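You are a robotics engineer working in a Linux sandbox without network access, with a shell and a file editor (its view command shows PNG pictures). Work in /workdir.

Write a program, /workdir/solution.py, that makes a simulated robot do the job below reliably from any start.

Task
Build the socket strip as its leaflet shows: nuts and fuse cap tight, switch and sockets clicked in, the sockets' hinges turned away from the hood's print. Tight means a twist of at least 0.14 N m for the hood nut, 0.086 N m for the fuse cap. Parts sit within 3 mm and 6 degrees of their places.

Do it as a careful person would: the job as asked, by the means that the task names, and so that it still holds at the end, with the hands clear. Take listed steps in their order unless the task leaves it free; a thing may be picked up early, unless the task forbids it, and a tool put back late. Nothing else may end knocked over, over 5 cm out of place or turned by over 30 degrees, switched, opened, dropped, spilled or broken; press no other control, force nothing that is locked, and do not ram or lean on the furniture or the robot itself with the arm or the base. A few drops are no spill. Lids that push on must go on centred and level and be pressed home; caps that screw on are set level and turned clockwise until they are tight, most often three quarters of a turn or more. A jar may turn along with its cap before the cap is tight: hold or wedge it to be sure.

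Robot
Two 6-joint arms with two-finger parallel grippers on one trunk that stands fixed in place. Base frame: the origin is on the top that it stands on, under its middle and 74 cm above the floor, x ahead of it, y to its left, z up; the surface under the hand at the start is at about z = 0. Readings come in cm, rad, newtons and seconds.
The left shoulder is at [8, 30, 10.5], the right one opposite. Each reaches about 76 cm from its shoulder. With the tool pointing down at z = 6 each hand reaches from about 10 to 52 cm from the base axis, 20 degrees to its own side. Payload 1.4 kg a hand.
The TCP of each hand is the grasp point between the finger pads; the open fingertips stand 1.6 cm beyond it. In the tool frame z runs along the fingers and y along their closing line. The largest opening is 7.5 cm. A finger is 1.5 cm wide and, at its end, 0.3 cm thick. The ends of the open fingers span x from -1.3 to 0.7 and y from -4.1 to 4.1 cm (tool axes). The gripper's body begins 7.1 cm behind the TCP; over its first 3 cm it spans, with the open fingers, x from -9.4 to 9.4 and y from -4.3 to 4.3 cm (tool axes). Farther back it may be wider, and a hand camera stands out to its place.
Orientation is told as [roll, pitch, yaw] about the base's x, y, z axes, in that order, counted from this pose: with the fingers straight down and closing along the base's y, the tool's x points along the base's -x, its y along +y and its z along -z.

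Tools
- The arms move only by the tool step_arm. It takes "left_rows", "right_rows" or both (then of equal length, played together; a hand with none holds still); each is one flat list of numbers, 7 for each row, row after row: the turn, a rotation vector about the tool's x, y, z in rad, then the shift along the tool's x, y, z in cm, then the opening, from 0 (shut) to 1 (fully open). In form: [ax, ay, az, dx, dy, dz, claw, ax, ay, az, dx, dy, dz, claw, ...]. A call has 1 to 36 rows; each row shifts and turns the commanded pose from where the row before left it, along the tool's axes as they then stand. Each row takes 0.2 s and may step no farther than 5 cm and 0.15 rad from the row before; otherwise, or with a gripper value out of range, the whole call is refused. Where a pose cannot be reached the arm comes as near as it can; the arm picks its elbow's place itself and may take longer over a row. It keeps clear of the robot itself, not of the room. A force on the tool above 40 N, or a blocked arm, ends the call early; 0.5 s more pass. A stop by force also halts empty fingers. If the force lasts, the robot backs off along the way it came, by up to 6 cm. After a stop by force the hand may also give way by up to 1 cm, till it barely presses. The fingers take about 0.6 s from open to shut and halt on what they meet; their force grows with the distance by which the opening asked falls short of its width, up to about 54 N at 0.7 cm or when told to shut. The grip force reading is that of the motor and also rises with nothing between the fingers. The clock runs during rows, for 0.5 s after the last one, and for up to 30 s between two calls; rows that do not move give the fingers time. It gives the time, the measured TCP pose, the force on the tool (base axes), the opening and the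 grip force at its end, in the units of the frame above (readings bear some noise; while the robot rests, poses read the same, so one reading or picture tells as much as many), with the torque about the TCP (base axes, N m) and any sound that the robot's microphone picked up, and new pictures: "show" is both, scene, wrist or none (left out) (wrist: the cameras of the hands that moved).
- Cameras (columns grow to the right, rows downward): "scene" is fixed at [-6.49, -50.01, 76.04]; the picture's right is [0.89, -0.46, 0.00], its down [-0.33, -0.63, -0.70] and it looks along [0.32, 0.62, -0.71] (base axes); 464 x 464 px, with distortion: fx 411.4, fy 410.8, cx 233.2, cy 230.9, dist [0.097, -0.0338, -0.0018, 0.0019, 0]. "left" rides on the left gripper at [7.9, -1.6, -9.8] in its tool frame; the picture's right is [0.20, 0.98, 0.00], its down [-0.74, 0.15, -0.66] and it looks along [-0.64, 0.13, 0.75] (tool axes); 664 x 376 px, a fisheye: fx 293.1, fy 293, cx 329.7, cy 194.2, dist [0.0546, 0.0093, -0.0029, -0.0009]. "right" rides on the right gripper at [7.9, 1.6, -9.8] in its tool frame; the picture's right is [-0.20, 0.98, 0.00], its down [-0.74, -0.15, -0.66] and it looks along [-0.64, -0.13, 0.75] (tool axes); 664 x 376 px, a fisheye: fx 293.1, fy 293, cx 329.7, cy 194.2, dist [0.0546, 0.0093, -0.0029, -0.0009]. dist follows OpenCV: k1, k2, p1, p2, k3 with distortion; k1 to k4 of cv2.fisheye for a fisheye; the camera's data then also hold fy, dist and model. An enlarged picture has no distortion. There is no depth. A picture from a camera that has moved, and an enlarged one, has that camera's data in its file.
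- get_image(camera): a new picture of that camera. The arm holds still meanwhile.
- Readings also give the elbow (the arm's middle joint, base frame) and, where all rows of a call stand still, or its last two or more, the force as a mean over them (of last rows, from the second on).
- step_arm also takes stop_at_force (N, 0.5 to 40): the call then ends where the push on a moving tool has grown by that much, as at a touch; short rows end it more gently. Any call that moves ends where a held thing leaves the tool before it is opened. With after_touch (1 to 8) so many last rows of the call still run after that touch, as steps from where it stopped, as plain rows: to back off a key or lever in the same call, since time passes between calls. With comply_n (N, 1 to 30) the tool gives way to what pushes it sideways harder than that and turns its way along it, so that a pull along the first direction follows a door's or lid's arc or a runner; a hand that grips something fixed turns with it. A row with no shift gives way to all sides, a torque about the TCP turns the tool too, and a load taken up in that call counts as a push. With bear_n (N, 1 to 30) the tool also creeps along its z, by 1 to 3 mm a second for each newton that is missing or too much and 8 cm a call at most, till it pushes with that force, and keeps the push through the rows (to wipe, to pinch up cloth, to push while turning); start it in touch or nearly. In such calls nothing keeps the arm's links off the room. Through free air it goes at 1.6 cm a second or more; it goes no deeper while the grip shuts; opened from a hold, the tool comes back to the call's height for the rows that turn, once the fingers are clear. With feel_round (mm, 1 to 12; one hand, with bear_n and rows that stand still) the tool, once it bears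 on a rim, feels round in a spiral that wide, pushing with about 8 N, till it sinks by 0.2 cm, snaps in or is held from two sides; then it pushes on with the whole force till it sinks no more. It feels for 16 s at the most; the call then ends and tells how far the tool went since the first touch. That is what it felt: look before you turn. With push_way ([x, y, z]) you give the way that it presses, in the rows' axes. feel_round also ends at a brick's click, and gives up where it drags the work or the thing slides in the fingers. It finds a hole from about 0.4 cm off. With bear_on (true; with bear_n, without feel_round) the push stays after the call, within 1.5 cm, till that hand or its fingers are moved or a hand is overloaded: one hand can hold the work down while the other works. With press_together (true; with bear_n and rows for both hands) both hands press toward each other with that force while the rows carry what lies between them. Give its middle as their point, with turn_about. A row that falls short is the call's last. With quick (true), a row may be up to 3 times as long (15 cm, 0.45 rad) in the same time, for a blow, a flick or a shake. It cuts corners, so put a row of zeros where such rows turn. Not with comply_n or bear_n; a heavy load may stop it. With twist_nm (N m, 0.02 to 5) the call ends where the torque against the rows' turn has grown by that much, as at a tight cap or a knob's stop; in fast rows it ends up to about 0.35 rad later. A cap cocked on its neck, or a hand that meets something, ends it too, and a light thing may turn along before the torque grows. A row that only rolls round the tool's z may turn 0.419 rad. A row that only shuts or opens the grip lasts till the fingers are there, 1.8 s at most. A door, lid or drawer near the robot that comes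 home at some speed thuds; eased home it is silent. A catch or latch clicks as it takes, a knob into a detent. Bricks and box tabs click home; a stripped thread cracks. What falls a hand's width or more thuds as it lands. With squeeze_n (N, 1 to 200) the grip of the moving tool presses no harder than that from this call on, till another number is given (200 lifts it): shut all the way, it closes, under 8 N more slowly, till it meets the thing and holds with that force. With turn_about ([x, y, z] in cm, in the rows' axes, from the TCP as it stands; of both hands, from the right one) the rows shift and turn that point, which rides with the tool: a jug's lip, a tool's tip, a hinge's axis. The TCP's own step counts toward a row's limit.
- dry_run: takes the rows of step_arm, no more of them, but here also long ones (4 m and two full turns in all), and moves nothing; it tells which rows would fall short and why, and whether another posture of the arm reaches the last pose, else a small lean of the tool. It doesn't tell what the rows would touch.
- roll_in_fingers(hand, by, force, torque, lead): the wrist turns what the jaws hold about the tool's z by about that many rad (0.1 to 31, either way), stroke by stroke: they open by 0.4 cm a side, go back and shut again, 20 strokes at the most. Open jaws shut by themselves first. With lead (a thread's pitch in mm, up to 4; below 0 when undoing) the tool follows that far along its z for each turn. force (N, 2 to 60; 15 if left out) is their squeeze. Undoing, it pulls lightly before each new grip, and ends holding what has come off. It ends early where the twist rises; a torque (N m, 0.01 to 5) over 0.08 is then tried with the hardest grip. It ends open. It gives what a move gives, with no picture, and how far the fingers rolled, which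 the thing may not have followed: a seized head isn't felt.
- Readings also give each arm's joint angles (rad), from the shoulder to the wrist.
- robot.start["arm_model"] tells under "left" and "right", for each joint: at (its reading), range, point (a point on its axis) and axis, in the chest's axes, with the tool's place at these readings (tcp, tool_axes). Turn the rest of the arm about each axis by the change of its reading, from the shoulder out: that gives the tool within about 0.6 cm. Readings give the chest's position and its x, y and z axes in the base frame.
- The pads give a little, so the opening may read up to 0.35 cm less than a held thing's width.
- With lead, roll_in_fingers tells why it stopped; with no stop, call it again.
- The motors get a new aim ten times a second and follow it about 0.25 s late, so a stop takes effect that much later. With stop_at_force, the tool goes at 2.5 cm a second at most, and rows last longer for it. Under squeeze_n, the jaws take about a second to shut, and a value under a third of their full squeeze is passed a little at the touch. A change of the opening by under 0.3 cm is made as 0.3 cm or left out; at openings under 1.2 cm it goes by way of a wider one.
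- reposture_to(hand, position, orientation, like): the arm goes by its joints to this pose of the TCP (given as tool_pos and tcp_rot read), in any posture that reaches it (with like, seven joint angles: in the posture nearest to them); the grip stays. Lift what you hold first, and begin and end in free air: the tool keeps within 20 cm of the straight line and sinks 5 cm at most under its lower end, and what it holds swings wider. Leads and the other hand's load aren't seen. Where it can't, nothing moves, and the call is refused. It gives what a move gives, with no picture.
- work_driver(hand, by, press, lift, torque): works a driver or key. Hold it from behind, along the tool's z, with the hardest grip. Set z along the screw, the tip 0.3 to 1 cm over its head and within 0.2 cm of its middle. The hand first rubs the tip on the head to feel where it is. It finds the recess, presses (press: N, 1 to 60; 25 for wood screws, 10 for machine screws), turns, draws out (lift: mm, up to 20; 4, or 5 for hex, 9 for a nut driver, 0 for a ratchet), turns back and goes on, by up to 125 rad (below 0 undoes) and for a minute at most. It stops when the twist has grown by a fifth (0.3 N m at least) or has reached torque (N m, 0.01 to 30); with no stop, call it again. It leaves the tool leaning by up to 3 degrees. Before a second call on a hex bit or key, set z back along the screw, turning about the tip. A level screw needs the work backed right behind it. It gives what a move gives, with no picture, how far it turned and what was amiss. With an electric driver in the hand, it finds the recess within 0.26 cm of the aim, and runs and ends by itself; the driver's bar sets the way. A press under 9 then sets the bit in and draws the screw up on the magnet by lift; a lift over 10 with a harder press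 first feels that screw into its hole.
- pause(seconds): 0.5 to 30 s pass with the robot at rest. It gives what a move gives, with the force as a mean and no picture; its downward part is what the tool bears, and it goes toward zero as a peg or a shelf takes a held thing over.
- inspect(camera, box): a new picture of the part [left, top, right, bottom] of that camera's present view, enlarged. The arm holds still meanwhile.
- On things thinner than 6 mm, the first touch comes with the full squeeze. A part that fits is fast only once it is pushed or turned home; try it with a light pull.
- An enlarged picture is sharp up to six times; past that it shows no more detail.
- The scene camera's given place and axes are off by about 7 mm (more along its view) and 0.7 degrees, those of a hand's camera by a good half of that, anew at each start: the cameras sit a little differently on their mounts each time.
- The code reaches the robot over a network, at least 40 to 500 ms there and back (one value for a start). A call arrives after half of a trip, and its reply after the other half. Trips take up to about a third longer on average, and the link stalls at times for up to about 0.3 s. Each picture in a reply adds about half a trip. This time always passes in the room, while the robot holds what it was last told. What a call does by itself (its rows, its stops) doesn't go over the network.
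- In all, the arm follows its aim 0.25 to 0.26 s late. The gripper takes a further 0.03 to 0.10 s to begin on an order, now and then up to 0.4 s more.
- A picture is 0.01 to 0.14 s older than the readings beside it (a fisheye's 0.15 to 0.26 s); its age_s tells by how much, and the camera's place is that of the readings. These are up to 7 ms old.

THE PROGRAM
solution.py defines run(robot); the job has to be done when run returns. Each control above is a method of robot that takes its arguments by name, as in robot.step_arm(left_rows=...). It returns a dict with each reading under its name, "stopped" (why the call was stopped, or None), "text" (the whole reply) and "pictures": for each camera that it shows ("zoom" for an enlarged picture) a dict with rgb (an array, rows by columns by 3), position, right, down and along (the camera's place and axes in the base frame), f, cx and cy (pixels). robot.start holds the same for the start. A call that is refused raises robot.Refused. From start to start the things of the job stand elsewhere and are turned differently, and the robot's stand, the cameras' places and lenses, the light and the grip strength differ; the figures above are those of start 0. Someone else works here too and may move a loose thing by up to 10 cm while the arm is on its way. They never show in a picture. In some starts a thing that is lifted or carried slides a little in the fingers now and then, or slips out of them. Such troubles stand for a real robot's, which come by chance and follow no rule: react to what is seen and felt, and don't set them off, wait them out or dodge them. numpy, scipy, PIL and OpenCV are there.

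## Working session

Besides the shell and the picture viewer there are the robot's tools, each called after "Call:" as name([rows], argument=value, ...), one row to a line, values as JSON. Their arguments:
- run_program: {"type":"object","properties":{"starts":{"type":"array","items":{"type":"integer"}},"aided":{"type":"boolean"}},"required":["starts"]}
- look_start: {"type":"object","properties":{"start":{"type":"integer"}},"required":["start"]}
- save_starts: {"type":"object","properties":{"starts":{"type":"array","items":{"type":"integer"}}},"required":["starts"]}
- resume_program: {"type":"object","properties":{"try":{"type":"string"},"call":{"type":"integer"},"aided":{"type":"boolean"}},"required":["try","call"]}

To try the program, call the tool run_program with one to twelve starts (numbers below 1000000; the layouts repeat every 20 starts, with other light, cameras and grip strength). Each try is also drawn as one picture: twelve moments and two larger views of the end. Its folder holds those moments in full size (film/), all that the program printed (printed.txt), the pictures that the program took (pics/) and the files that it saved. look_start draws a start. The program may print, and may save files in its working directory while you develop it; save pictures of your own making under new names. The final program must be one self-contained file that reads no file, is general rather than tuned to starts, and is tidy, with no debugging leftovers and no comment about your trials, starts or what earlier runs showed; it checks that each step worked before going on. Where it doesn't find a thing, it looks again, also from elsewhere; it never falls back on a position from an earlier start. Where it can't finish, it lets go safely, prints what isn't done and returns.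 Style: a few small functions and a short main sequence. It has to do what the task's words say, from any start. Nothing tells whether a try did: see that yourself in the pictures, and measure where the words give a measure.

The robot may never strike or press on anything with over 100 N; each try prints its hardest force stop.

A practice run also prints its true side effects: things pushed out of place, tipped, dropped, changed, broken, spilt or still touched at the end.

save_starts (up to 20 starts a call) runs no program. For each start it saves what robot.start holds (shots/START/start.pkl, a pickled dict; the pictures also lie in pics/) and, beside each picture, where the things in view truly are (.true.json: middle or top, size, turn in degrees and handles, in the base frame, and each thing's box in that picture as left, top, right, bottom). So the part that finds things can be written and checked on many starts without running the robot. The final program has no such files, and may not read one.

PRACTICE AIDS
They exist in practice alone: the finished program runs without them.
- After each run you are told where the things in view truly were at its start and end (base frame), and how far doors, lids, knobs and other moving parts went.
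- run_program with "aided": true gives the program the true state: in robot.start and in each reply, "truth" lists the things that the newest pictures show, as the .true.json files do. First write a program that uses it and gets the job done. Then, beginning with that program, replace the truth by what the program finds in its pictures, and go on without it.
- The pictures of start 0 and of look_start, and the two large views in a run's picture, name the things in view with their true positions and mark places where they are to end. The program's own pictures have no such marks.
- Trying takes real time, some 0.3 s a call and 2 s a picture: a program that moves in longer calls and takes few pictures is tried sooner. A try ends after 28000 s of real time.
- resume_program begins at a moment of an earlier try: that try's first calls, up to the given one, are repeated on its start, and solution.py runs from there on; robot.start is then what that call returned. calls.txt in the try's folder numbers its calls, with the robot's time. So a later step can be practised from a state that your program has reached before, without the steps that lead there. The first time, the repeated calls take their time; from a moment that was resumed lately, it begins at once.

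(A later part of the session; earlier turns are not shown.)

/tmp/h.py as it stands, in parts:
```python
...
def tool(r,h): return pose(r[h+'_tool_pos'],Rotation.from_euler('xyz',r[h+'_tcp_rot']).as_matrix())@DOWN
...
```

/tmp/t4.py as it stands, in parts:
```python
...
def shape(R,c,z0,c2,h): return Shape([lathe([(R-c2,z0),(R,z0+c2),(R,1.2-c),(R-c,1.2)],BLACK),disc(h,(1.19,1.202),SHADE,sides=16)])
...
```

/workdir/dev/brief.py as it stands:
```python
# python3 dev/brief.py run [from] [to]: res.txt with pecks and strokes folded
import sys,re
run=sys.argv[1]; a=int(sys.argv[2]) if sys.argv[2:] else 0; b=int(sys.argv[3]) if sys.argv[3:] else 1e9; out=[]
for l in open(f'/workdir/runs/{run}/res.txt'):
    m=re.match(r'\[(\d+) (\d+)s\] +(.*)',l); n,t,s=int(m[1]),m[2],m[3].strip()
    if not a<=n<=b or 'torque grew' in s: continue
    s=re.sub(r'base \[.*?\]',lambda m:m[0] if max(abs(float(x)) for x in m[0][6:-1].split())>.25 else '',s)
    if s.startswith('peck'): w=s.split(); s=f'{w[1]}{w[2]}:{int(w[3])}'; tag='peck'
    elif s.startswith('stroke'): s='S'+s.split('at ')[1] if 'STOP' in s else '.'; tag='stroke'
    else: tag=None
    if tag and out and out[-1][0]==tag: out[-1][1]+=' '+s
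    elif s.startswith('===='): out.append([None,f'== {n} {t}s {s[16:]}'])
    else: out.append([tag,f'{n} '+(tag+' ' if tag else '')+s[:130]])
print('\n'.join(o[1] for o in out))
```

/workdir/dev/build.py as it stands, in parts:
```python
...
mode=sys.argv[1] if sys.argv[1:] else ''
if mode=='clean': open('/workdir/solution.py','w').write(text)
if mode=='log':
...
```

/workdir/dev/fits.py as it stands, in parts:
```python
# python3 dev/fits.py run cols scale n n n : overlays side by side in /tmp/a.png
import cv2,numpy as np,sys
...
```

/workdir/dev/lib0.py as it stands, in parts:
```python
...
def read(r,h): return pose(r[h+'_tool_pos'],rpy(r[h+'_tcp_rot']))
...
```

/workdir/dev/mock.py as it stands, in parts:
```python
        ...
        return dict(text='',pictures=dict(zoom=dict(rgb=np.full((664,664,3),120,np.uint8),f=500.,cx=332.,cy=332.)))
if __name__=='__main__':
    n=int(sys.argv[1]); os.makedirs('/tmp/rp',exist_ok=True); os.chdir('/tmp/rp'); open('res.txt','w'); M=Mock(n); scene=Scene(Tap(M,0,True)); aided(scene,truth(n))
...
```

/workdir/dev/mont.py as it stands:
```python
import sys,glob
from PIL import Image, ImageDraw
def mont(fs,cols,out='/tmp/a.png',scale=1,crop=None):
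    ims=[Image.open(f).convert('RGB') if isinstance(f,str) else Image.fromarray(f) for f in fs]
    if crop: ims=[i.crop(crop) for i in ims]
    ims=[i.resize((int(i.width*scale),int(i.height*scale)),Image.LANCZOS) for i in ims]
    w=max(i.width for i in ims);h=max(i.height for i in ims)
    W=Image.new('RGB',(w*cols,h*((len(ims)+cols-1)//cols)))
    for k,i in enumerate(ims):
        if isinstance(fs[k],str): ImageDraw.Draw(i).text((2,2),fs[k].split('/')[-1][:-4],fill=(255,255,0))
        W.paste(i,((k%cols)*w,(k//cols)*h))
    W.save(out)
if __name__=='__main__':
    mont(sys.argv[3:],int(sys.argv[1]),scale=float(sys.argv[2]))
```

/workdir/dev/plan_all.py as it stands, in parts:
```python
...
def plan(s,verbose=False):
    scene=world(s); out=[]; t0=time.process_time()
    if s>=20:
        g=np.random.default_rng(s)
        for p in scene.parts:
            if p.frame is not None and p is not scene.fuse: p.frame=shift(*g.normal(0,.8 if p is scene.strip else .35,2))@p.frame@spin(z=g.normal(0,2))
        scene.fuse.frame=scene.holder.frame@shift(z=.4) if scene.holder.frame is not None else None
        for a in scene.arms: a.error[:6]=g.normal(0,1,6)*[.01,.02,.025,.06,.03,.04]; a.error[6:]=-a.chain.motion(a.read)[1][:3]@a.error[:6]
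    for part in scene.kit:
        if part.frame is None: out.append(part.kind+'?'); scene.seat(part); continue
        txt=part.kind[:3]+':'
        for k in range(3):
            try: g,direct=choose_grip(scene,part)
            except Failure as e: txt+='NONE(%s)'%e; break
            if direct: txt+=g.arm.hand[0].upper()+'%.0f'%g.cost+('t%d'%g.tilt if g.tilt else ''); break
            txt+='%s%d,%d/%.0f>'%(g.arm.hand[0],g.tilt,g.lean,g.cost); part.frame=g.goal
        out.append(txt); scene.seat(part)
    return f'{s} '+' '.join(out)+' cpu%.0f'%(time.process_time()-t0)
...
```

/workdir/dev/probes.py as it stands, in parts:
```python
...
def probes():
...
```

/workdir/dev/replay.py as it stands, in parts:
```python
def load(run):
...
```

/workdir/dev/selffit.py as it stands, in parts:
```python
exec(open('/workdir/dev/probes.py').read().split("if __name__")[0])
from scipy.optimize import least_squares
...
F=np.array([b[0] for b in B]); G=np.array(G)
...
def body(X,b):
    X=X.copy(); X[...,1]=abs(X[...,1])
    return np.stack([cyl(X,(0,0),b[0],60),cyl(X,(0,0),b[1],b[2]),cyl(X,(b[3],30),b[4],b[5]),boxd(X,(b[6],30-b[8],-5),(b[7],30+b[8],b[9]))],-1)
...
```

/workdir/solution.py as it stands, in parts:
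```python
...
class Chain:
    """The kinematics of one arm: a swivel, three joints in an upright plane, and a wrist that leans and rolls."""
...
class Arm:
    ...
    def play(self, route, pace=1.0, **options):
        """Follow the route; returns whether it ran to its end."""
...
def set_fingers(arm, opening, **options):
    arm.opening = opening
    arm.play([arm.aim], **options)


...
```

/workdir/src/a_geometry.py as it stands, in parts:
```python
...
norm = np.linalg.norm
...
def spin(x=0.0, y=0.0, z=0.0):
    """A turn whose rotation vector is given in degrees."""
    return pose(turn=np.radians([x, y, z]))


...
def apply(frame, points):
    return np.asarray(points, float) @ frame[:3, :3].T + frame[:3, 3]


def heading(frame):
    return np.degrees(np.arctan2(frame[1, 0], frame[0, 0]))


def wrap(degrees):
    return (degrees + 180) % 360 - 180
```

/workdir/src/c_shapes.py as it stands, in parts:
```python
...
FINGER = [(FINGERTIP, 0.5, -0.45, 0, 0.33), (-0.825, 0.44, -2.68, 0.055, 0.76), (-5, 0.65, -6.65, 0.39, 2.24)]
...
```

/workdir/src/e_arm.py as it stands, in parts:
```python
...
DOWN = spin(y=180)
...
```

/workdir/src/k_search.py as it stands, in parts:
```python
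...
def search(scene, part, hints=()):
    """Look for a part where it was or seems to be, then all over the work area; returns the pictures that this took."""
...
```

```bash
cd /workdir && export OMP_NUM_THREADS=1 && cat src/b_solids.py | sed -n 1,99p; cat > /tmp/sf2.py <<'E'
exec(open('/workdir/dev/selffit.py').read().split("if __name__")[0])
W=np.array([b[2] for b in B]); side=np.array([1 if b[3]=='left' else -1 for b in B])
def pts(v,W,side):
    out=[]
    for (z,front,back,inner,outer) in FINGER:
        for x in (front,back):
            for s in(-1,1): out.append(np.c_[np.full(len(W),x),s*(W/2+(outer if x==front else inner+.25)),np.full(len(W),z)])
    X=np.stack(out,1)
    S=v[11:].reshape(-1,4); Y=np.repeat(S[None,:,:3],len(W),0); Y[...,1]*=side[:,None]
    return np.concatenate([X,Y],1),np.r_[np.full(X.shape[1],v[10]),S[:,3]]
def dist(v):
    X,R=pts(v,W,side); X=np.einsum('nij,nkj->nki',F[:,:3,:3],X)+F[:,None,:3,3]
    return body(X,v[:10])-R[None,:,None]
S=[(-4.4,0,-9,5),(7.9,-1.6,-9.8,3),(-4.4,0,-14,5),(-9,4,-8,1),(-9,-4,-8,1),(0,4,-8,1),(0,-4,-8,1)]
v0=np.r_[2.5,4.9,4,6,4,8,2.4,9.4,10,2,1,np.ravel(S)]
r=least_squares(lambda v:np.r_[dist(v).min((1,2)),.05*(v-v0)],v0,loss='soft_l1',f_scale=.3); d=dist(r.x); e=d.min((1,2))
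print(r.x[:11].round(1),r.x[11:].reshape(-1,4).round(1).tolist(),'rms',e.std().round(2),np.percentile(e,[1,5,50,95,99]).round(2))
print(collections.Counter(tuple(map(int,np.unravel_index(x.argmin(),x.shape))) for x in d))
import matplotlib; matplotlib.use('Agg'); import matplotlib.pyplot as plt
fig,a=plt.subplots(1,2,figsize=(14,9)); lowz=F[:,2,3]<2.2; up=F[:,2,2]<-.9
a[0].scatter(F[lowz,0,3],abs(F[lowz,1,3]),c=e[lowz],cmap='coolwarm',vmin=-2,vmax=2,s=12); a[1].scatter(F[~lowz,0,3],abs(F[~lowz,1,3]),c=F[~lowz,2,3],s=12)
for x in a: x.set_aspect('equal'); x.grid()
plt.tight_layout(); plt.savefig('/tmp/a.png',dpi=70)
E
python3 /tmp/sf2.py
```

```text
# ---------------------------------------------------------------- solid models

Solid = namedtuple("Solid", "points colour hole", defaults=[False])


def box(xs, ys, zs, colour):
    return Solid(np.array(list(itertools.product(xs, ys, zs)), float), colour)


def lathe(profile, colour, at=(0, 0), sides=28):
    """The solid that (radius, height) pairs sweep round an upright axis."""
    angles = np.arange(sides) * 2 * np.pi / sides
    return Solid(np.array([(at[0] + r * np.cos(a), at[1] + r * np.sin(a), z)
                           for r, z in profile for a in angles]), colour)


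def disc(radius, zs, colour, at=(0, 0), sides=28):
    return lathe([(radius, z) for z in zs], colour, at, sides)


def moved(frame, solid):
    return solid._replace(points=apply(frame, solid.points))


def hole(solid):
    return solid._replace(hole=True)


def both(value):
    return -value, value


class Shape:
    """Convex solids with their edges and a ray caster. A hole is cut out of the solids before it."""

    def __init__(self, solids):
        self.solids = solids
        self.points = np.vstack([solid.points for solid in solids])
        planes, owner, edges, first = [], [], [], 0
        for index, solid in enumerate(solids):
            hull = ConvexHull(solid.points)
            faces = hull.equations
            same = (faces[:, :3] @ faces[:, :3].T > 1 - 1e-7).argmax(1)
            kept, face = np.unique(same, return_inverse=True)
            for i, neighbours in enumerate(hull.neighbors):
                for corner, j in enumerate(neighbours):
                    if face[i] < face[j]:
                        ends = first + np.delete(hull.simplices[i], corner)
                        edges.append([*ends, len(planes) + face[i], len(planes) + face[j]])
            planes += list(faces[kept])
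            owner += [index] * len(kept)
            first += len(solid.points)
        self.planes, self.owner, self.edges = np.array(planes), np.array(owner), np.array(edges)
        self.starts = np.searchsorted(self.owner, np.arange(len(solids)))
        self.holes = np.array([solid.hole for solid in solids])
        self.colours = np.array([solid.colour for solid in solids], float)

    def cast(self, frame, eye, rays):
        """Depth and shaded colour that each ray from the eye meets, the shape being at frame."""
        eye, rays = apply(inv(frame), eye), (rays @ frame[:3, :3]).astype(np.float32)
        rate = rays @ self.planes[:, :3].T.astype(np.float32)
        rate[rate == 0] = 1e-9
        depth = -(self.planes @ np.r_[eye, 1]).astype(np.float32) / rate
        enter = np.maximum.reduceat(np.where(rate < 0, depth, 0), self.starts, axis=1)
        leave = np.minimum.reduceat(np.where(rate > 0, depth, 1e6), self.starts, axis=1)
        met, wall = enter.copy(), np.tile(np.arange(len(self.solids)), (len(rays), 1))
        for h in np.flatnonzero(self.holes):
            inside = (met[:, :h] > enter[:, [h]] - 1e-3) & (met[:, :h] < leave[:, [h]])
            met[:, :h], wall[:, :h] = np.where(inside, leave[:, [h]], met[:, :h]), np.where(inside, h, wall[:, :h])
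        met[(met > leave - 1e-3) | self.holes] = 1e6
        rows, nearest = np.arange(len(rays)), met.argmin(1)
        met, wall = met[rows, nearest], wall[rows, nearest]
        face = np.where(self.owner == wall[:, None], np.abs(depth - met[:, None]), 1e9).argmin(1)
        upward = np.clip(self.planes[face, :3] @ frame[2, :3], 0, 1)
        return met, self.colours[wall] * (0.62 + 0.38 * upward[:, None])

    def drawn_edges(self, eye):
        """Point numbers of the edges that are creases or outlines for an eye in the shape's frame."""
        one, other = self.planes[self.edges[:, 2]], self.planes[self.edges[:, 3]]
        sees_one, sees_other = one @ np.r_[eye, 1] > 0, other @ np.r_[eye, 1] > 0
        crease = (one[:, :3] * other[:, :3]).sum(1) < 0.8
        return self.edges[(sees_one != sees_other) | (crease & sees_one), :2]

    def distance(self, points):
        """About how far each point, in the shape's frame, is outside it."""
        heights = np.maximum.reduceat(points @ self.planes[:, :3].T + self.planes[:, 3], self.starts, axis=1)
        return heights[:, ~self.holes].min(1)

    def wire(self):
        """Points along the edges."""
        ends = self.points[self.edges[:, :2]]
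        points = [ends[:, 0] + share * (ends[:, 1] - ends[:, 0]) for share in np.linspace(0, 1, 7)]
        return np.unique(np.vstack(points).round(2), axis=0)

    def gap(self, points, most):
        """The least distance of any of the points, if it is under the most."""
        near = ((points > self.points.min(0) - most) & (points < self.points.max(0) + most)).all(1)
        return self.distance(points[near]).min(initial=most)Traceback (most recent call last):
  File "/tmp/sf2.py", line 1, in <module>
    exec(open('/workdir/dev/selffit.py').read().split("if __name__")[0])
    ~~~~^^^^^^^^^^^^^^^^^^^^^^^^^^^^^^^^^^^^^^^^^^^^^^^^^^^^^^^^^^^^^^^^
  File "<string>", line 1
    exec(open('/workdir/dev/probes.py').read().split("
                                                     ^
SyntaxError: unterminated string literal (detected at line 1)
```

```bash
cd /workdir && export OMP_NUM_THREADS=1 && sed -i '1s/.*/__name__="x"; exec(open("\/workdir\/dev\/selffit.py").read())/' /tmp/sf2.py && python3 /tmp/sf2.py
```

```text
[ 9.7 13.3 14.   6.2 14.2 21.5 -9.6 18.  19.2 14.2 -7.7] [[-4.3, -1.1, -7.8, -3.6], [9.0, -1.7, -10.2, -6.9], [-7.4, -6.6, -11.4, -7.5], [-4.9, 1.6, -8.7, -3.6], [-8.9, -6.4, -5.8, -7.9], [0.4, 6.2, -4.4, -8.1], [0.7, -5.9, -3.8, -8.2]] rms 0.74 [-2.12 -1.26 -0.    1.19  2.31]
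Counter({(13, 2): 72, (12, 3): 44, (18, 2): 34, (17, 2): 32, (1, 3): 26, (17, 3): 25, (12, 1): 25, (15, 2): 23, (18, 3): 20, (15, 3): 20, (5, 3): 19, (16, 2): 18, (18, 1): 16, (1, 2): 14, (7, 3): 13, (4, 3): 12, (13, 0): 12, (1, 1): 12, (0, 3): 12, (13, 3): 11, (0, 1): 10, (13, 1): 10, (0, 2): 10, (12, 2): 9, (9, 3): 8, (2, 3): 8, (14, 2): 8, (3, 1): 7, (14, 0): 7, (12, 0): 7, (15, 0): 6, (15, 1): 5, (3, 3): 5, (9, 2): 5, (16, 3): 4, (4, 1): 4, (2, 1): 4, (17, 1): 4, (8, 1): 3, (16, 1): 3, (7, 1): 3, (16, 0): 3, (9, 1): 3, (18, 0): 2, (6, 3): 2, (8, 3): 2, (6, 1): 2, (8, 2): 2, (5, 1): 2, (5, 2): 1, (14, 1): 1, (8, 0): 1})Traceback (most recent call last):
  File "/tmp/sf2.py", line 19, in <module>
    import matplotlib; matplotlib.use('Agg'); import matplotlib.pyplot as plt
    ^^^^^^^^^^^^^^^^^
ModuleNotFoundError: No module named 'matplotlib'
```

```bash
cd /workdir && export OMP_NUM_THREADS=1 && cat > /tmp/sf3.py <<'E'
__name__="x"; exec(open("/workdir/dev/probes.py").read())
P=probes()
for k in ('own','pole','other'):
    L=[]
    for p in P:
        i=min(p['bad'],default=len(p['angles']))
        if p['kind']!=k or i<=0: continue
        c={'own':p['chain'].foot,'pole':np.zeros(3),'other':p['chain2'].foot}[k]
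        F=p['chain'].tool(p['angles'][i-1]); d=F[:3,3]-c; a=np.degrees(np.arctan2(d[1],d[0])); tip=apply(F,(0,0,1.6))-c
        if d[2]<2.6: L.append((norm(tip[:2]),'%s a%.0f r%.1f rtip %.1f relyaw %.0f w%.1f'%(p['hand'][0],a,norm(d[:2]),norm(tip[:2]),wrap(heading(F@DOWN)-a),p['opening']),(spin(z=-a)@F)[:3,2].round(2),p['why'][-10:]))
    print(k,len(L)); [print(*l[1:]) for l in sorted(L,key=lambda l:l[0])[:16 if k=='own' else 8]]
E
python3 /tmp/sf3.py
```

```text
own 198
l a-9 r6.2 rtip 5.3 relyaw 5 w1.6 [-0.63  0.3  -0.71] bot's body
l a2 r6.2 rtip 5.6 relyaw 40 w3.5 [-0.41 -0.02 -0.91] bot's body
l a-3 r6.2 rtip 5.8 relyaw 29 w4.6 [-0.32  0.18 -0.93] bot's body
l a-26 r7.0 rtip 6.1 relyaw 29 w3.2 [-0.54 -0.3  -0.79] bot's body
l a-54 r7.7 rtip 7.4 relyaw 35 w2.7 [-0.22  0.25 -0.94] bot's body
l a38 r8.5 rtip 7.4 relyaw 1 w4.0 [-0.67 -0.01 -0.74] bot's body
l a-74 r8.5 rtip 7.5 relyaw 32 w2.3 [-0.61 -0.18 -0.77] bot's body
l a-24 r8.5 rtip 7.6 relyaw -31 w5.3 [-0.6   0.36 -0.71] bot's body
l a-3 r8.5 rtip 8.0 relyaw 27 w2.6 [-0.32 -0.17 -0.93] bot's body
l a84 r9.2 rtip 8.3 relyaw -13 w1.6 [-0.61  0.14 -0.78] bot's body
l a101 r9.2 rtip 8.5 relyaw 20 w3.3 [-0.47 -0.17 -0.87] bot's body
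l a109 r8.5 rtip 8.5 relyaw 47 w3.3 [ 0.01 -0.29 -0.96] bot's body
l a-21 r9.2 rtip 8.6 relyaw 78 w1.5 [-0.43 -0.29 -0.86] bot's body
l a12 r9.2 rtip 8.9 relyaw 47 w3.4 [-0.25 -0.39 -0.89] bot's body
l a-66 r10.0 rtip 9.2 relyaw 6 w2.2 [-0.52  0.22 -0.82] bot's body
l a-13 r10.0 rtip 9.4 relyaw -54 w4.0 [-0.38  0.52 -0.77] bot's body
pole 87
l a45 r5.5 rtip 4.7 relyaw -4 w1.6 [-0.52  0.4  -0.76] s in reach
l a-40 r5.5 rtip 5.0 relyaw -9 w2.6 [-0.29 -0.25 -0.92] s in reach
r a-0 r5.5 rtip 5.1 relyaw -12 w3.5 [-0.26 -0.01 -0.97] s in reach
r a-109 r6.2 rtip 5.4 relyaw -179 w4.7 [-0.55  0.34 -0.76] bot's body
l a6 r6.3 rtip 5.5 relyaw 173 w4.0 [-0.49  0.06 -0.87] bot's body
l a21 r6.3 rtip 5.5 relyaw 176 w4.3 [-0.47 -0.13 -0.87] bot's body
l a4 r6.3 rtip 5.6 relyaw -21 w5.2 [-0.44 -0.27 -0.86] bot's body
l a44 r6.3 rtip 5.7 relyaw -9 w6.0 [-0.33  0.05 -0.94] bot's body
other 43
r a-77 r10.8 rtip 9.7 relyaw -166 w2.7 [-0.65 -0.26 -0.72] bot's body
r a-79 r10.8 rtip 9.8 relyaw -163 w3.8 [-0.59 -0.19 -0.79] bot's body
r a-15 r10.8 rtip 10.2 relyaw 98 w2.9 [-0.41  0.65 -0.64]  other arm
r a-9 r10.8 rtip 10.2 relyaw 113 w5.5 [-0.4   0.73 -0.56]  other arm
r a-42 r11.5 rtip 10.5 relyaw 156 w2.7 [-0.6  -0.07 -0.8 ] bot's body
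r a-27 r11.5 rtip 10.8 relyaw 139 w4.7 [-0.49  0.63 -0.6 ] bot's body
r a-38 r11.5 rtip 10.9 relyaw 90 w1.6 [-0.37  0.33 -0.87] bot's body
r a-0 r11.5 rtip 11.0 relyaw 116 w5.6 [-0.36  0.74 -0.57]  other arm
```

```bash
cd /workdir && export OMP_NUM_THREADS=1 && cat > /tmp/sf2.py <<'E'
__name__="x"; exec(open("/workdir/dev/selffit.py").read())
W=np.full(len(B),7.5); side=np.array([1 if b[3]=='left' else -1 for b in B])
def pts(v,W,side):
    out=[]
    for (z,front,back,inner,outer) in FINGER:
        for x in (front,back):
            for s in(-1,1): out.append(np.c_[np.full(len(W),x),s*(W/2+(outer if x==front else inner+.25)),np.full(len(W),z)])
    X=np.stack(out,1)
    S=v[11:].reshape(-1,4); Y=np.repeat(S[None,:,:3],len(W),0); Y[...,1]*=side[:,None]
    return np.concatenate([X,Y],1),np.r_[np.full(X.shape[1],v[10]),S[:,3]]
def dist(v):
    X,R=pts(v,W,side); X=np.einsum('nij,nkj->nki',F[:,:3,:3],X)+F[:,None,:3,3]
    return body(X,v[:10])-R[None,:,None]
for S in ([(-4.4,0,-9,5),(7.9,-1.6,-9.8,3)],[(-4.4,0,-9,5),(7.9,-1.6,-9.8,3),(-4.4,0,-14,5),(4,-1,-10,2),(-9,4,-8,1),(-9,-4,-8,1)]):
  for b0 in ([2.5,4.9,4,6,4,8,2.4,9.4,10,2],[2.5,4.9,8,6,4,14,2.4,9.4,10,4]):
    v0=np.r_[b0,1,np.ravel(S)]; wt=np.full(len(v0),.05); wt[10]=5
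    r=least_squares(lambda v:np.r_[dist(v).min((1,2)),wt*(v-v0)],v0,loss='soft_l1',f_scale=.3); d=dist(r.x); e=d.min((1,2))
    print(r.x[:11].round(1),r.x[11:].reshape(-1,4).round(1).tolist(),'rms',e.std().round(2),np.percentile(e,[1,5,50,95,99]).round(2))
    print(collections.Counter(tuple(map(int,np.unravel_index(x.argmin(),x.shape))) for x in d).most_common(14))
for k in('own','pole','other'): m=np.array([b[1]==k for b in B]); print(k,e[m].mean().round(2),e[m].std().round(2))
E
python3 /tmp/sf2.py
```

```text
[ 1.3  5.1  5.5  6.1  6.  14.   2.8  9.8 10.2  6.4  0.4] [[-6.9, -2.6, -8.0, 4.2], [9.3, -1.7, -10.0, 1.2]] rms 0.88 [-1.94 -1.27 -0.02  1.46  3.14]
[((13, 2), 75), ((9, 2), 44), ((9, 3), 36), ((1, 3), 36), ((8, 2), 32), ((12, 2), 31), ((12, 0), 29), ((0, 3), 26), ((1, 2), 21), ((8, 3), 19), ((12, 3), 19), ((3, 3), 17), ((0, 1), 15), ((11, 2), 15)]
[-0.7  4.2  5.8  6.   5.2 13.8  2.8  9.1  9.5  5.9  1. ] [[-5.4, -0.3, -8.8, 7.3], [8.8, -1.7, -10.2, 2.3]] rms 0.84 [-2.2  -1.29 -0.01  1.14  2.64]
[((13, 2), 77), ((12, 2), 53), ((12, 3), 39), ((9, 2), 36), ((1, 3), 34), ((9, 3), 33), ((12, 1), 32), ((8, 2), 29), ((0, 3), 28), ((3, 3), 20), ((12, 0), 20), ((1, 2), 18), ((1, 1), 16), ((8, 3), 16)]
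[ 1.9  5.3  5.6  6.4  5.8 14.5  2.1  9.9 10.3  6.7  0.1] [[-4.2, -2.1, -6.1, 3.7], [10.3, -1.8, -9.7, 0.5], [-4.8, 0.1, -13.1, 2.7], [3.5, -0.8, -9.4, 1.7], [-7.9, 4.3, -7.7, 2.2], [-9.5, -6.4, -5.9, 0.3]] rms 0.77 [-1.93 -1.15  0.    1.06  2.51]
[((13, 2), 68), ((9, 3), 38), ((9, 2), 36), ((1, 3), 32), ((8, 2), 30), ((12, 3), 28), ((0, 3), 27), ((3, 3), 20), ((17, 2), 20), ((16, 2), 19), ((8, 3), 18), ((1, 2), 17), ((1, 1), 14), ((0, 1), 14)]
[ 0.2  4.2  6.9  6.   5.4 13.9  2.4  9.4  9.8  6.   0.8] [[-3.8, 0.1, -8.8, 6.2], [9.0, -1.8, -10.2, 1.9], [-8.4, 1.1, -13.0, 3.1], [3.3, 0.1, -11.0, 1.3], [-8.7, 6.2, -6.9, 1.0], [-8.1, -5.4, -6.6, 2.2]] rms 0.79 [-1.8  -1.29  0.02  1.02  2.65]
[((13, 2), 76), ((9, 2), 35), ((1, 3), 34), ((8, 2), 31), ((17, 2), 29), ((9, 3), 28), ((0, 3), 28), ((3, 3), 21), ((1, 2), 18), ((8, 3), 17), ((9, 1), 16), ((16, 2), 16), ((12, 3), 16), ((0, 1), 15)]
own -0.08 0.73
pole 0.08 0.97
other -0.03 0.54
```

```bash
cd /workdir && export OMP_NUM_THREADS=1 && cat >> /tmp/sf2.py <<'E'
Wc=np.array([b[2] for b in B]); print('corr of residual with commanded opening',np.corrcoef(Wc,e)[0,1])
fin=np.array([np.unravel_index(x.argmin(),x.shape)[0]<12 for x in d]); print(np.polyfit(Wc[fin],e[fin],1),fin.sum())
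tip=np.array([np.unravel_index(x.argmin(),x.shape)[0]<4 for x in d]); print(np.polyfit(Wc[tip],e[tip],1),tip.sum(),e[tip].std())
# residual by how it fell short
import re
sh=[re.search(r'short by ([\d.]+) cm and ([\d.]+) rad',p['text']) for p in P if p['bad'] and min(p['bad'])>0 and 'body' in p['why']]
sh=np.array([[float(m[1]),float(m[2])] for m in sh]); print(np.percentile(sh,[0,5,25,50,75,95],axis=0).T)
for lo,hi in((0,.01),(.01,.06),(.06,.1),(.1,1)):
    m=(sh[:,1]>=lo)&(sh[:,1]<hi); print(lo,hi,m.sum(),e[m].mean().round(2),e[m].std().round(2),np.percentile(sh[m,0],[5,50,95]))
E
sed -i 's/^for S in (\[(-4.4,0,-9,5),(7.9,-1.6,-9.8,3)\],/for S in (/; s/(-9,-4,-8,1)\]):/(-9,-4,-8,1)],):/' /tmp/sf2.py; python3 /tmp/sf2.py | tail -9
```

```text
pole 0.08 0.97
other -0.03 0.54
corr of residual with commanded opening 0.10634089910504027
[ 0.077 -0.317] 362
[ 0.152 -0.847] 158 0.8962972208975991
[[0.3 0.4 0.5 0.7 0.9 1. ]
 [0.  0.  0.  0.  0.  0. ]]
0 0.01 610 -0.04 0.79 [0.4 0.7 1. ]
0.01 0.06 1 1.93 0.0 [0.8 0.8 0.8]/tmp/sf2.py:29: RuntimeWarning: Mean of empty slice.
  m=(sh[:,1]>=lo)&(sh[:,1]<hi); print(lo,hi,m.sum(),e[m].mean().round(2),e[m].std().round(2),np.percentile(sh[m,0],[5,50,95]))
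numpy/_core/_methods.py:144: RuntimeWarning: invalid value encountered in scalar divide
  ret = ret.dtype.type(ret / rcount)
numpy/_core/_methods.py:222: RuntimeWarning: Degrees of freedom <= 0 for slice
  ret = _var(a, axis=axis, dtype=dtype, out=out, ddof=ddof,
numpy/_core/_methods.py:180: RuntimeWarning: invalid value encountered in divide
  arrmean = um.true_divide(arrmean, div, out=arrmean,
numpy/_core/_methods.py:214: RuntimeWarning: invalid value encountered in scalar divide
  ret = ret.dtype.type(ret / rcount)
Traceback (most recent call last):
  File "/tmp/sf2.py", line 29, in <module>
    m=(sh[:,1]>=lo)&(sh[:,1]<hi); print(lo,hi,m.sum(),e[m].mean().round(2),e[m].std().round(2),np.percentile(sh[m,0],[5,50,95]))
                                                                                               ~~~~~~~~~~~~~^^^^^^^^^^^^^^^^^^^
IndexError: index -1 is out of bounds for axis 0 with size 0
```

```bash
cd /workdir && cp runs/041_start10/solution.py solution.py && python3 - <<'E'
s=open('/workdir/solution.py').read()
s=s.replace("    g=np.random","    for a in scene.arms: set_fingers(a,2.0); a.play([a.aim]*3)\n    g=np.random").replace('<330','<200')
open('/workdir/solution.py','w').write(s)
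E
```

```text
(no output)
```

Call:
run_program(starts=[10,14], aided=true)

```text
start 10: the program ran to its end; ended at 58 s after 317 calls; force stops 0; side effects: none; picture: runs/042_start10/film.png
truly, at the start (base frame, cm): strip base middle [31.8, 11.5, 2.9], turned -90.0 degrees; brown bus bar middle [22.2, 35.4, 0.7], turned 2.0 degrees; green bus bar middle [26.5, 39.8, 0.7], turned 0.0 degrees; blue bus bar middle [31.5, 30.3, 0.7], turned -4.0 degrees; terminal block middle [15.9, 8.3, 0.8], turned 13.0 degrees; strip gland middle [46.2, 30.1, 1.2], turned 177.0 degrees; strip hood middle [46.5, 6.4, 1.9], turned -98.0 degrees; cartridge fuse middle [52.3, 28.5, 2.0], turned -102.0 degrees; hood nut middle [24.3, -21.0, 0.6], turned -102.0 degrees; hood nut middle [20.0, 12.9, 0.6], turned 169.0 degrees; snap-in socket middle [15.5, -11.8, 1.8], turned 33.0 degrees; snap-in socket middle [34.9, -18.0, 1.8], turned -109.0 degrees; snap-in socket middle [23.1, 3.7, 1.8], turned 105.0 degrees; rocker switch middle [21.0, 23.7, 1.4], turned -112.0 degrees; fuse cap middle [24.6, 11.0, 0.8], turned 64.0 degrees; rail nut middle [40.3, -30.5, 0.9], turned -90.0 degrees
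truly, at the end (base frame, cm): strip base middle [31.8, 11.5, 2.9], turned -90.0 degrees; brown bus bar middle [22.2, 35.4, 0.7], turned 2.0 degrees; green bus bar middle [26.5, 39.8, 0.7], turned 0.0 degrees; blue bus bar middle [31.5, 30.3, 0.7], turned -4.0 degrees; terminal block middle [15.9, 8.3, 0.8], turned 13.0 degrees; strip gland middle [46.2, 30.1, 1.2], turned 177.0 degrees; strip hood middle [46.5, 6.4, 1.9], turned -98.0 degrees; cartridge fuse middle [52.3, 28.5, 2.0], turned -102.0 degrees; hood nut middle [24.3, -21.0, 0.6], turned -102.0 degrees; hood nut middle [20.0, 12.9, 0.6], turned 169.0 degrees; snap-in socket middle [15.5, -11.8, 1.8], turned 33.0 degrees; snap-in socket middle [34.9, -18.0, 1.8], turned -109.0 degrees; snap-in socket middle [23.1, 3.7, 1.8], turned 105.0 degrees; rocker switch middle [21.0, 23.7, 1.4], turned -112.0 degrees; fuse cap middle [24.6, 11.0, 0.8], turned 64.0 degrees; mounting rail middle [29.8, -37.0, 0.4], turned 0.0 degrees
309

start 14: the program ran to its end; ended at 63 s after 312 calls; force stops 0; side effects: none; picture: runs/042_start14/film.png
truly, at the start (base frame, cm): strip base middle [32.6, 12.3, 2.9], turned -88.0 degrees; brown bus bar middle [20.3, 36.8, 0.7], turned 17.0 degrees; green bus bar middle [18.5, 7.3, 0.7], turned -104.0 degrees; blue bus bar middle [29.7, 31.1, 0.7], turned -5.0 degrees; terminal block middle [25.3, 14.7, 0.8], turned 161.0 degrees; strip gland middle [35.1, 36.7, 1.2], turned -4.0 degrees; strip hood middle [44.7, 11.4, 1.9], turned -86.0 degrees; cartridge fuse middle [42.3, 36.0, 2.0], turned -86.0 degrees; hood nut middle [12.7, 2.8, 0.6], turned -46.0 degrees; hood nut middle [52.5, 4.3, 0.6], turned -86.0 degrees; snap-in socket middle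 [24.8, -19.6, 1.8], turned 174.0 degrees; snap-in socket middle [29.3, -11.8, 1.8], turned -110.0 degrees; snap-in socket middle [43.5, -16.5, 1.8], turned 129.0 degrees; rocker switch middle [13.1, 12.3, 1.4], turned -85.0 degrees; fuse cap middle [24.4, 25.6, 0.8], turned -55.0 degrees; rail nut middle [40.3, -30.5, 0.9], turned -90.0 degrees
truly, at the end (base frame, cm): strip base middle [32.6, 12.3, 2.9], turned -88.0 degrees; brown bus bar middle [20.3, 36.8, 0.7], turned 17.0 degrees; green bus bar middle [18.5, 7.3, 0.7], turned -104.0 degrees; blue bus bar middle [29.7, 31.1, 0.7], turned -5.0 degrees; terminal block middle [25.3, 14.7, 0.8], turned 161.0 degrees; strip gland middle [35.1, 36.7, 1.2], turned -4.0 degrees; strip hood middle [44.7, 11.4, 1.9], turned -86.0 degrees; cartridge fuse middle [42.3, 36.0, 2.0], turned -86.0 degrees; hood nut middle [12.7, 2.8, 0.6], turned -46.0 degrees; hood nut middle [52.5, 4.3, 0.6], turned -86.0 degrees; snap-in socket middle [24.8, -19.6, 1.8], turned 174.0 degrees; snap-in socket middle [29.3, -11.8, 1.8], turned -110.0 degrees; snap-in socket middle [43.5, -16.5, 1.8], turned 129.0 degrees; rocker switch middle [13.1, 12.3, 1.4], turned -85.0 degrees; fuse cap middle [24.4, 25.6, 0.8], turned -55.0 degrees; mounting rail middle [29.8, -37.0, 0.4], turned 0.0 degrees
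304
```

```bash
cd /workdir && cp dev/old/solution040.py solution.py && export OMP_NUM_THREADS=1 && cat > dev/probes.py <<'E'
exec(open('/workdir/dev/prod.py').read())
import re,collections
def probes(run='041'):
    out=[]
    for s in (10,14):
        d=pickle.load(open(f'/workdir/runs/{run}_start{s}/probe.pkl','rb')); ch={h:Chain(d['start'],h) for h in('left','right')}
        for j,p in enumerate(d['data']):
            m=re.search(r'fall short: row ([\d, ]+) \(row \d+: ([^;]*); short by ([\d.]+)',p['text'])
            p['why']=m[2] if m else p['text'][:30]; rows=[int(x) for x in m[1].split(',')] if m else []
            p['bad']=[r-p['n0'] for r in rows]; p['key']=(s,j); p['w']=7.5 if run=='041' else 2.
            p['chain']=ch[p['hand']]; p['chain2']=ch['left' if p['hand']=='right' else 'right']
            p['edge']=min(p['bad'])-float(m[3])/.75 if m and min(p['bad'])>0 else None
            out.append(p)
    return out
E
cat > /tmp/c.py <<'E'
exec(open('/workdir/dev/probes.py').read())
A={p['key']:p for p in probes('041')}; D=[]
for p in probes('042'):
    a=A.get(p['key'])
    if a and a['angles'].shape==p['angles'].shape and abs(a['angles']-p['angles']).max()<1e-3 and a['edge'] and p['edge']: D.append((p['edge']-a['edge'])*.75)
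print(len(D),np.percentile(D,[0,5,25,50,75,95,100]))
E
python3 /tmp/c.py
```

```text
391 [-2.45  -0.425  0.     1.6    2.55   3.2    4.   ]
```

```bash
cd /workdir && export OMP_NUM_THREADS=1 && cat > dev/selffit.py <<'E'
exec(open('/workdir/dev/probes.py').read())
from scipy.optimize import least_squares
B=[]
for p in probes('041')+probes('042'):
    if p['edge'] and p['edge']>0 and 'body' in p['why']:
        B.append((p['chain'].tool(np.array([np.interp(p['edge'],range(len(p['angles'])),a) for a in p['angles'].T])),p['kind'],p['w'],p['hand']))
F=np.array([b[0] for b in B]); W=np.array([b[2] for b in B]); side=np.array([1 if b[3]=='left' else -1 for b in B])
def boxd(X,lo,hi):
    d=np.maximum(np.array(lo)-X,X-np.array(hi)); return norm(np.maximum(d,0),axis=-1)+np.minimum(d.max(-1),0)
def cyl(X,c,r,h):
    d=np.stack([norm(X[...,:2]-c,axis=-1)-r,X[...,2]-h],-1); return norm(np.maximum(d,0),axis=-1)+np.minimum(d.max(-1),0)
def body(X,b):
    X=X.copy(); X[...,1]=abs(X[...,1])
    return np.stack([cyl(X,(0,0),b[0],60),cyl(X,(0,0),b[1],b[2]),cyl(X,(b[3],30),b[4],b[5]),boxd(X,(b[6],30-b[8],-5),(b[7],30+b[8],b[9]))],-1)
def pts(v,nf):
    S=v[10:].reshape(-1,4); Y=np.repeat(S[None,:,:3],len(W),0); Y[:,nf:,1]*=side[:,None]; Y[:,:nf,1]+=W[:,None]/2
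    return np.concatenate([Y,Y[:,:nf]*[1,-1,1]],1),np.r_[S[:,3],S[:nf,3]]
def dist(v,nf):
    X,R=pts(v,nf); X=np.einsum('nij,nkj->nki',F[:,:3,:3],X)+F[:,None,:3,3]
    return body(X,v[:10])-R[None,:,None]
def fit(b0,S,nf):
    v0=np.r_[b0,np.ravel(S)]; wt=np.full(len(v0),.1); wt[13]=5
    r=least_squares(lambda v:np.r_[dist(v,nf).min((1,2)),wt*(v-v0)],v0,loss='soft_l1',f_scale=.3); d=dist(r.x,nf); e=d.min((1,2))
    print(r.x[:10].round(1),r.x[10:].reshape(-1,4).round(1).tolist(),'rms',e.std().round(2),np.percentile(e,[1,5,50,95,99]).round(2))
    print('   ',collections.Counter(tuple(map(int,np.unravel_index(x.argmin(),x.shape))) for x in d).most_common(14)); return r.x,e
if __name__=='__main__':
    b0=[2.5,4.9,6,6,5,14,2.4,9.4,10,6]
    fit(b0,[(0,.3,1.5,1),(0,2,-5,1),(-4.4,0,-9,5),(8.5,-1.6,-9.8,2.5)],2)
    fit(b0,[(0,.3,1.5,1),(0,2,-5,1),(-6,1,-5,1),(-4.4,0,-9,5),(8.5,-1.6,-9.8,2.5)],3)
    fit(b0,[(0,.3,1.5,1),(0,2,-5,1),(-6,1,-5,1),(-3,.5,-1,1),(-4.4,0,-9,5),(8.5,-1.6,-9.8,2.5),(4,-1,-9.8,2.5),(-9,3,-8,2),(-9,-3,-8,2),(-4.4,0,-15,4)],4)
E
python3 dev/selffit.py
```

```text
[ 3.3  7.   7.7  6.   8.  16.   1.6 11.3 12.1  8.2] [[-0.9, -0.5, -1.3, 0.4], [-0.7, 1.7, -6.4, -0.2], [-7.5, -0.6, -10.2, 3.0], [9.4, -1.8, -10.2, -0.5]] rms 0.84 [-1.89 -1.21 -0.02  1.4   2.66]
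    [((3, 2), 131), ((0, 3), 129), ((4, 3), 85), ((1, 2), 70), ((1, 3), 62), ((5, 2), 61), ((4, 1), 60), ((0, 1), 52), ((2, 0), 51), ((2, 2), 46), ((5, 3), 44), ((0, 2), 41), ((2, 3), 31), ((3, 3), 25)]
[ 2.1  6.   7.   6.1  7.  14.8  2.1 10.3 11.3  7.2] [[-0.6, -0.3, -0.9, 1.0], [0.3, 2.2, -5.4, -0.2], [-6.2, 0.6, -4.6, 1.3], [-6.8, -0.3, -11.3, 3.7], [9.1, -1.7, -9.9, 0.6]] rms 0.78 [-1.83 -1.11  0.    1.13  3.08]
    [((4, 2), 136), ((0, 3), 107), ((5, 3), 66), ((1, 2), 57), ((1, 3), 50), ((6, 2), 50), ((5, 1), 48), ((0, 1), 47), ((0, 2), 37), ((7, 3), 35), ((2, 3), 35), ((6, 3), 34), ((2, 2), 32), ((4, 3), 30)]
[ 2.4  5.9  6.8  6.1  7.  14.5  3.1 10.1 11.4  7.1] [[-0.6, -0.4, -0.8, 1.0], [-0.4, 1.5, -6.2, 0.7], [-12.4, 15.3, 4.6, -4.9], [-3.7, 1.4, -1.8, -0.3], [-4.8, 0.5, -8.1, 3.5], [10.3, -1.6, -11.6, -0.5], [2.8, -0.8, -10.5, 1.3], [-11.6, 5.8, -15.3, 0.2], [-11.0, -5.1, -7.2, -0.4], [9.3, -2.4, -7.6, -0.5]] rms 0.72 [-1.5  -0.91 -0.02  1.19  2.44]
    [((0, 3), 103), ((9, 2), 70), ((1, 2), 64), ((10, 3), 59), ((5, 2), 57), ((11, 2), 55), ((1, 3), 48), ((10, 1), 43), ((0, 1), 41), ((11, 3), 41), ((0, 2), 39), ((3, 3), 30), ((4, 2), 26), ((8, 0), 24)]
```

```bash
cd /workdir && export OMP_NUM_THREADS=1 && python3 dev/brief.py 040_start211 560 661; grep -h "heard" runs/040_start*/trace.txt | grep -v RES | sed 's/.*heard/heard/' | sort | uniq -c; grep -H "heard" runs/040_start*/trace.txt | grep -v RES | cut -c1-150 | head -50
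```

```text
560 stroke S4
561 seating (-3 -3 -13|-0.9 +0.6 +0.1) base [0.5 0.1]
569 stroke S2
== 570 1436s switch
573 ELSEWHERE switch (50.7 9.4 0.0|-57) -> (50.9 9.0 0.0|123)
576 pick switch (51.0 8.9 0.0|123) left cost 2.4 yaw 180 tilt 20 lean 0 to (41.0 13.3 0.0|-150)
582 grip off (+14 -4 +18|-0.5 +2.0 +0.6) w 3.2
590 pick switch (41.0 13.2 0.0|-149) left cost 1.9 yaw 180 tilt 0 lean 0 to (31.9 17.4 4.1|-85)
595 grip off (-7 -3 -9|+0.0 -0.9 +0.7) w 3.2
597 sight (+24 -18 +245|+0.2 +1.5 -1.3)  w 3.2
599 peck -11-1:93
600 sight (-15 -2 +92|-1.5 -0.3 +0.5)  w 3.2
601 peck -12-2:36
605 seating (-8 -1 +2|-0.2 -1.1 -0.4) 
608 FAILURE the left fingers missed their grip
610 SEARCH strip
614 place strip (32.4 11.3 0.0|-85)
616 seating (-4 +1 +4|+0.0 -1.4 -0.1) 
621 FAILURE the left fingers missed their grip
623 SEARCH strip
627 place strip (32.4 11.2 0.0|-85)
629 seating (-3 -4 +5|-0.2 -1.5 -0.7) 
632 ! left hand out of reach, approached as far as the arm can: row 5 (row 5: the arm would meet the other arm; short by 1.5 cm and 0.
633 REFUSED reposture_to it found no way there; nothing moved
637 SEARCH strip
641 place strip (32.5 11.1 0.0|-85)
643 seating (-3 -1 -4|+0.1 -0.9 -0.6) 
646 FAILURE the left hand does not get to its grip
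648 SEARCH strip
652 place strip (32.5 11.1 0.0|-85)
654 seating (-3 -3 -5|-0.4 -1.1 -0.6) 
657 FAILURE the left hand does not get to its grip
657 FAILURE the switch could not be fitted
661 END cpu 171
     25 heard: snap
      4 heard: snap | stops so far: 1
runs/040_start203/trace.txt:[513] step_arm {'left_rows': 7} t 1412.0 [31.77, 25.5, 5.37] F [3.6, -0.1, 33.7] w 2.27 heard: snap
runs/040_start203/trace.txt:[554] step_arm {'left_rows': 7} t 1519.7 [31.95, 21.0, 5.75] F [2.0, -0.9, 31.3] w 4.3 heard: snap
runs/040_start203/trace.txt:[588] step_arm {'left_rows': 7} t 1602.7 [32.73, 15.5, 5.83] F [1.3, -1.6, 31.6] w 4.3 heard: snap
runs/040_start203/trace.txt:[617] step_arm {'left_rows': 7} t 1677.6 [33.56, 9.98, 5.78] F [0.5, -0.5, 32.9] w 4.3 heard: snap
runs/040_start206/trace.txt:[503] step_arm {'left_rows': 7} t 1279.0 [31.43, 19.4, 5.4] F [2.0, 0.3, 32.5] w 2.28 heard: snap | stops so far: 1
runs/040_start206/trace.txt:[541] step_arm {'left_rows': 7} t 1370.1 [32.11, 14.93, 5.97] F [-1.0, 0.4, 32.0] w 4.29 heard: snap | stops so far: 1
runs/040_start206/trace.txt:[572] step_arm {'left_rows': 7} t 1449.2 [33.19, 9.54, 5.72] F [0.1, -1.1, 33.1] w 4.29 heard: snap | stops so far: 1
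runs/040_start206/trace.txt:[599] step_arm {'left_rows': 7} t 1520.6 [34.47, 4.07, 5.75] F [-0.6, -0.3, 33.1] w 4.29 heard: snap | stops so far: 1
runs/040_start210/trace.txt:[508] step_arm {'left_rows': 7} t 1350.0 [30.11, 17.45, 5.39] F [1.0, -0.6, 32.0] w 2.29 heard: snap
runs/040_start210/trace.txt:[548] step_arm {'left_rows': 7} t 1452.0 [30.91, 12.73, 5.89] F [1.7, -2.7, 32.6] w 4.3 heard: snap
runs/040_start210/trace.txt:[573] step_arm {'left_rows': 7} t 1521.4 [31.07, 7.12, 5.72] F [-0.6, 0.6, 31.5] w 4.3 heard: snap
runs/040_start210/trace.txt:[603] step_arm {'right_rows': 7} t 1595.1 [31.02, 0.75, 5.7] F [1.1, 1.4, 31.9] w 4.3 heard: snap
runs/040_start211/trace.txt:[632] step_arm {'left_rows': 7} t 1588.4 [31.03, 18.37, 5.45] F [1.2, 0.9, 26.0] w 2.29 left hand out of reach, approached
runs/040_start214/trace.txt:[525] step_arm {'left_rows': 7} t 1315.1 [32.01, 18.93, 5.67] F [0.0, 0.2, 32.4] w 2.27 heard: snap
runs/040_start214/trace.txt:[567] step_arm {'left_rows': 7} t 1410.0 [32.6, 14.41, 5.87] F [-0.3, -1.0, 32.9] w 4.28 heard: snap
runs/040_start214/trace.txt:[606] step_arm {'left_rows': 7} t 1498.6 [33.35, 9.03, 5.62] F [0.6, -2.3, 32.6] w 4.28 heard: snap
runs/040_start214/trace.txt:[646] step_arm {'left_rows': 7} t 1589.3 [34.36, 3.6, 5.75] F [2.4, -2.2, 34.2] w 4.28 heard: snap
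runs/040_start216/trace.txt:[517] step_arm {'left_rows': 7} t 1261.2 [28.68, 17.58, 5.12] F [0.7, -0.6, 30.2] w 2.3 heard: snap
runs/040_start216/trace.txt:[556] step_arm {'left_rows': 7} t 1342.8 [29.44, 12.83, 5.44] F [0.0, 0.6, 29.5] w 4.29 heard: snap
runs/040_start216/trace.txt:[611] step_arm {'left_rows': 7} t 1473.4 [29.56, 7.1, 5.6] F [0.4, 0.8, 30.1] w 4.29 heard: snap
runs/040_start216/trace.txt:[635] step_arm {'left_rows': 7} t 1528.5 [29.61, 1.44, 5.38] F [-1.8, 0.8, 31.3] w 4.29 heard: snap
runs/040_start217/trace.txt:[480] step_arm {'left_rows': 7} t 1370.2 [32.33, 27.78, 5.49] F [0.9, -0.2, 30.3] w 2.27 heard: snap
runs/040_start217/trace.txt:[525] step_arm {'left_rows': 7} t 1469.0 [32.9, 22.8, 5.83] F [0.7, -1.3, 31.2] w 4.29 heard: snap
runs/040_start217/trace.txt:[564] step_arm {'left_rows': 7} t 1560.4 [33.27, 17.21, 5.58] F [0.2, -0.7, 32.1] w 4.29 heard: snap
runs/040_start217/trace.txt:[591] step_arm {'left_rows': 7} t 1629.2 [33.92, 11.51, 5.61] F [0.6, -0.8, 30.9] w 4.29 heard: snap
runs/040_start218/trace.txt:[512] step_arm {'left_rows': 7} t 1303.9 [30.35, 17.84, 5.42] F [2.3, 0.0, 31.1] w 2.29 heard: snap
runs/040_start218/trace.txt:[557] step_arm {'left_rows': 7} t 1406.4 [31.06, 12.92, 5.73] F [-0.9, 1.3, 31.1] w 4.28 heard: snap
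runs/040_start218/trace.txt:[599] step_arm {'left_rows': 7} t 1498.9 [31.53, 7.26, 5.71] F [0.8, -0.2, 30.9] w 4.28 heard: snap
runs/040_start218/trace.txt:[626] step_arm {'right_rows': 7} t 1563.9 [31.79, 2.69, 5.57] F [-1.7, -1.6, 29.0] w 4.28 heard: snap
```

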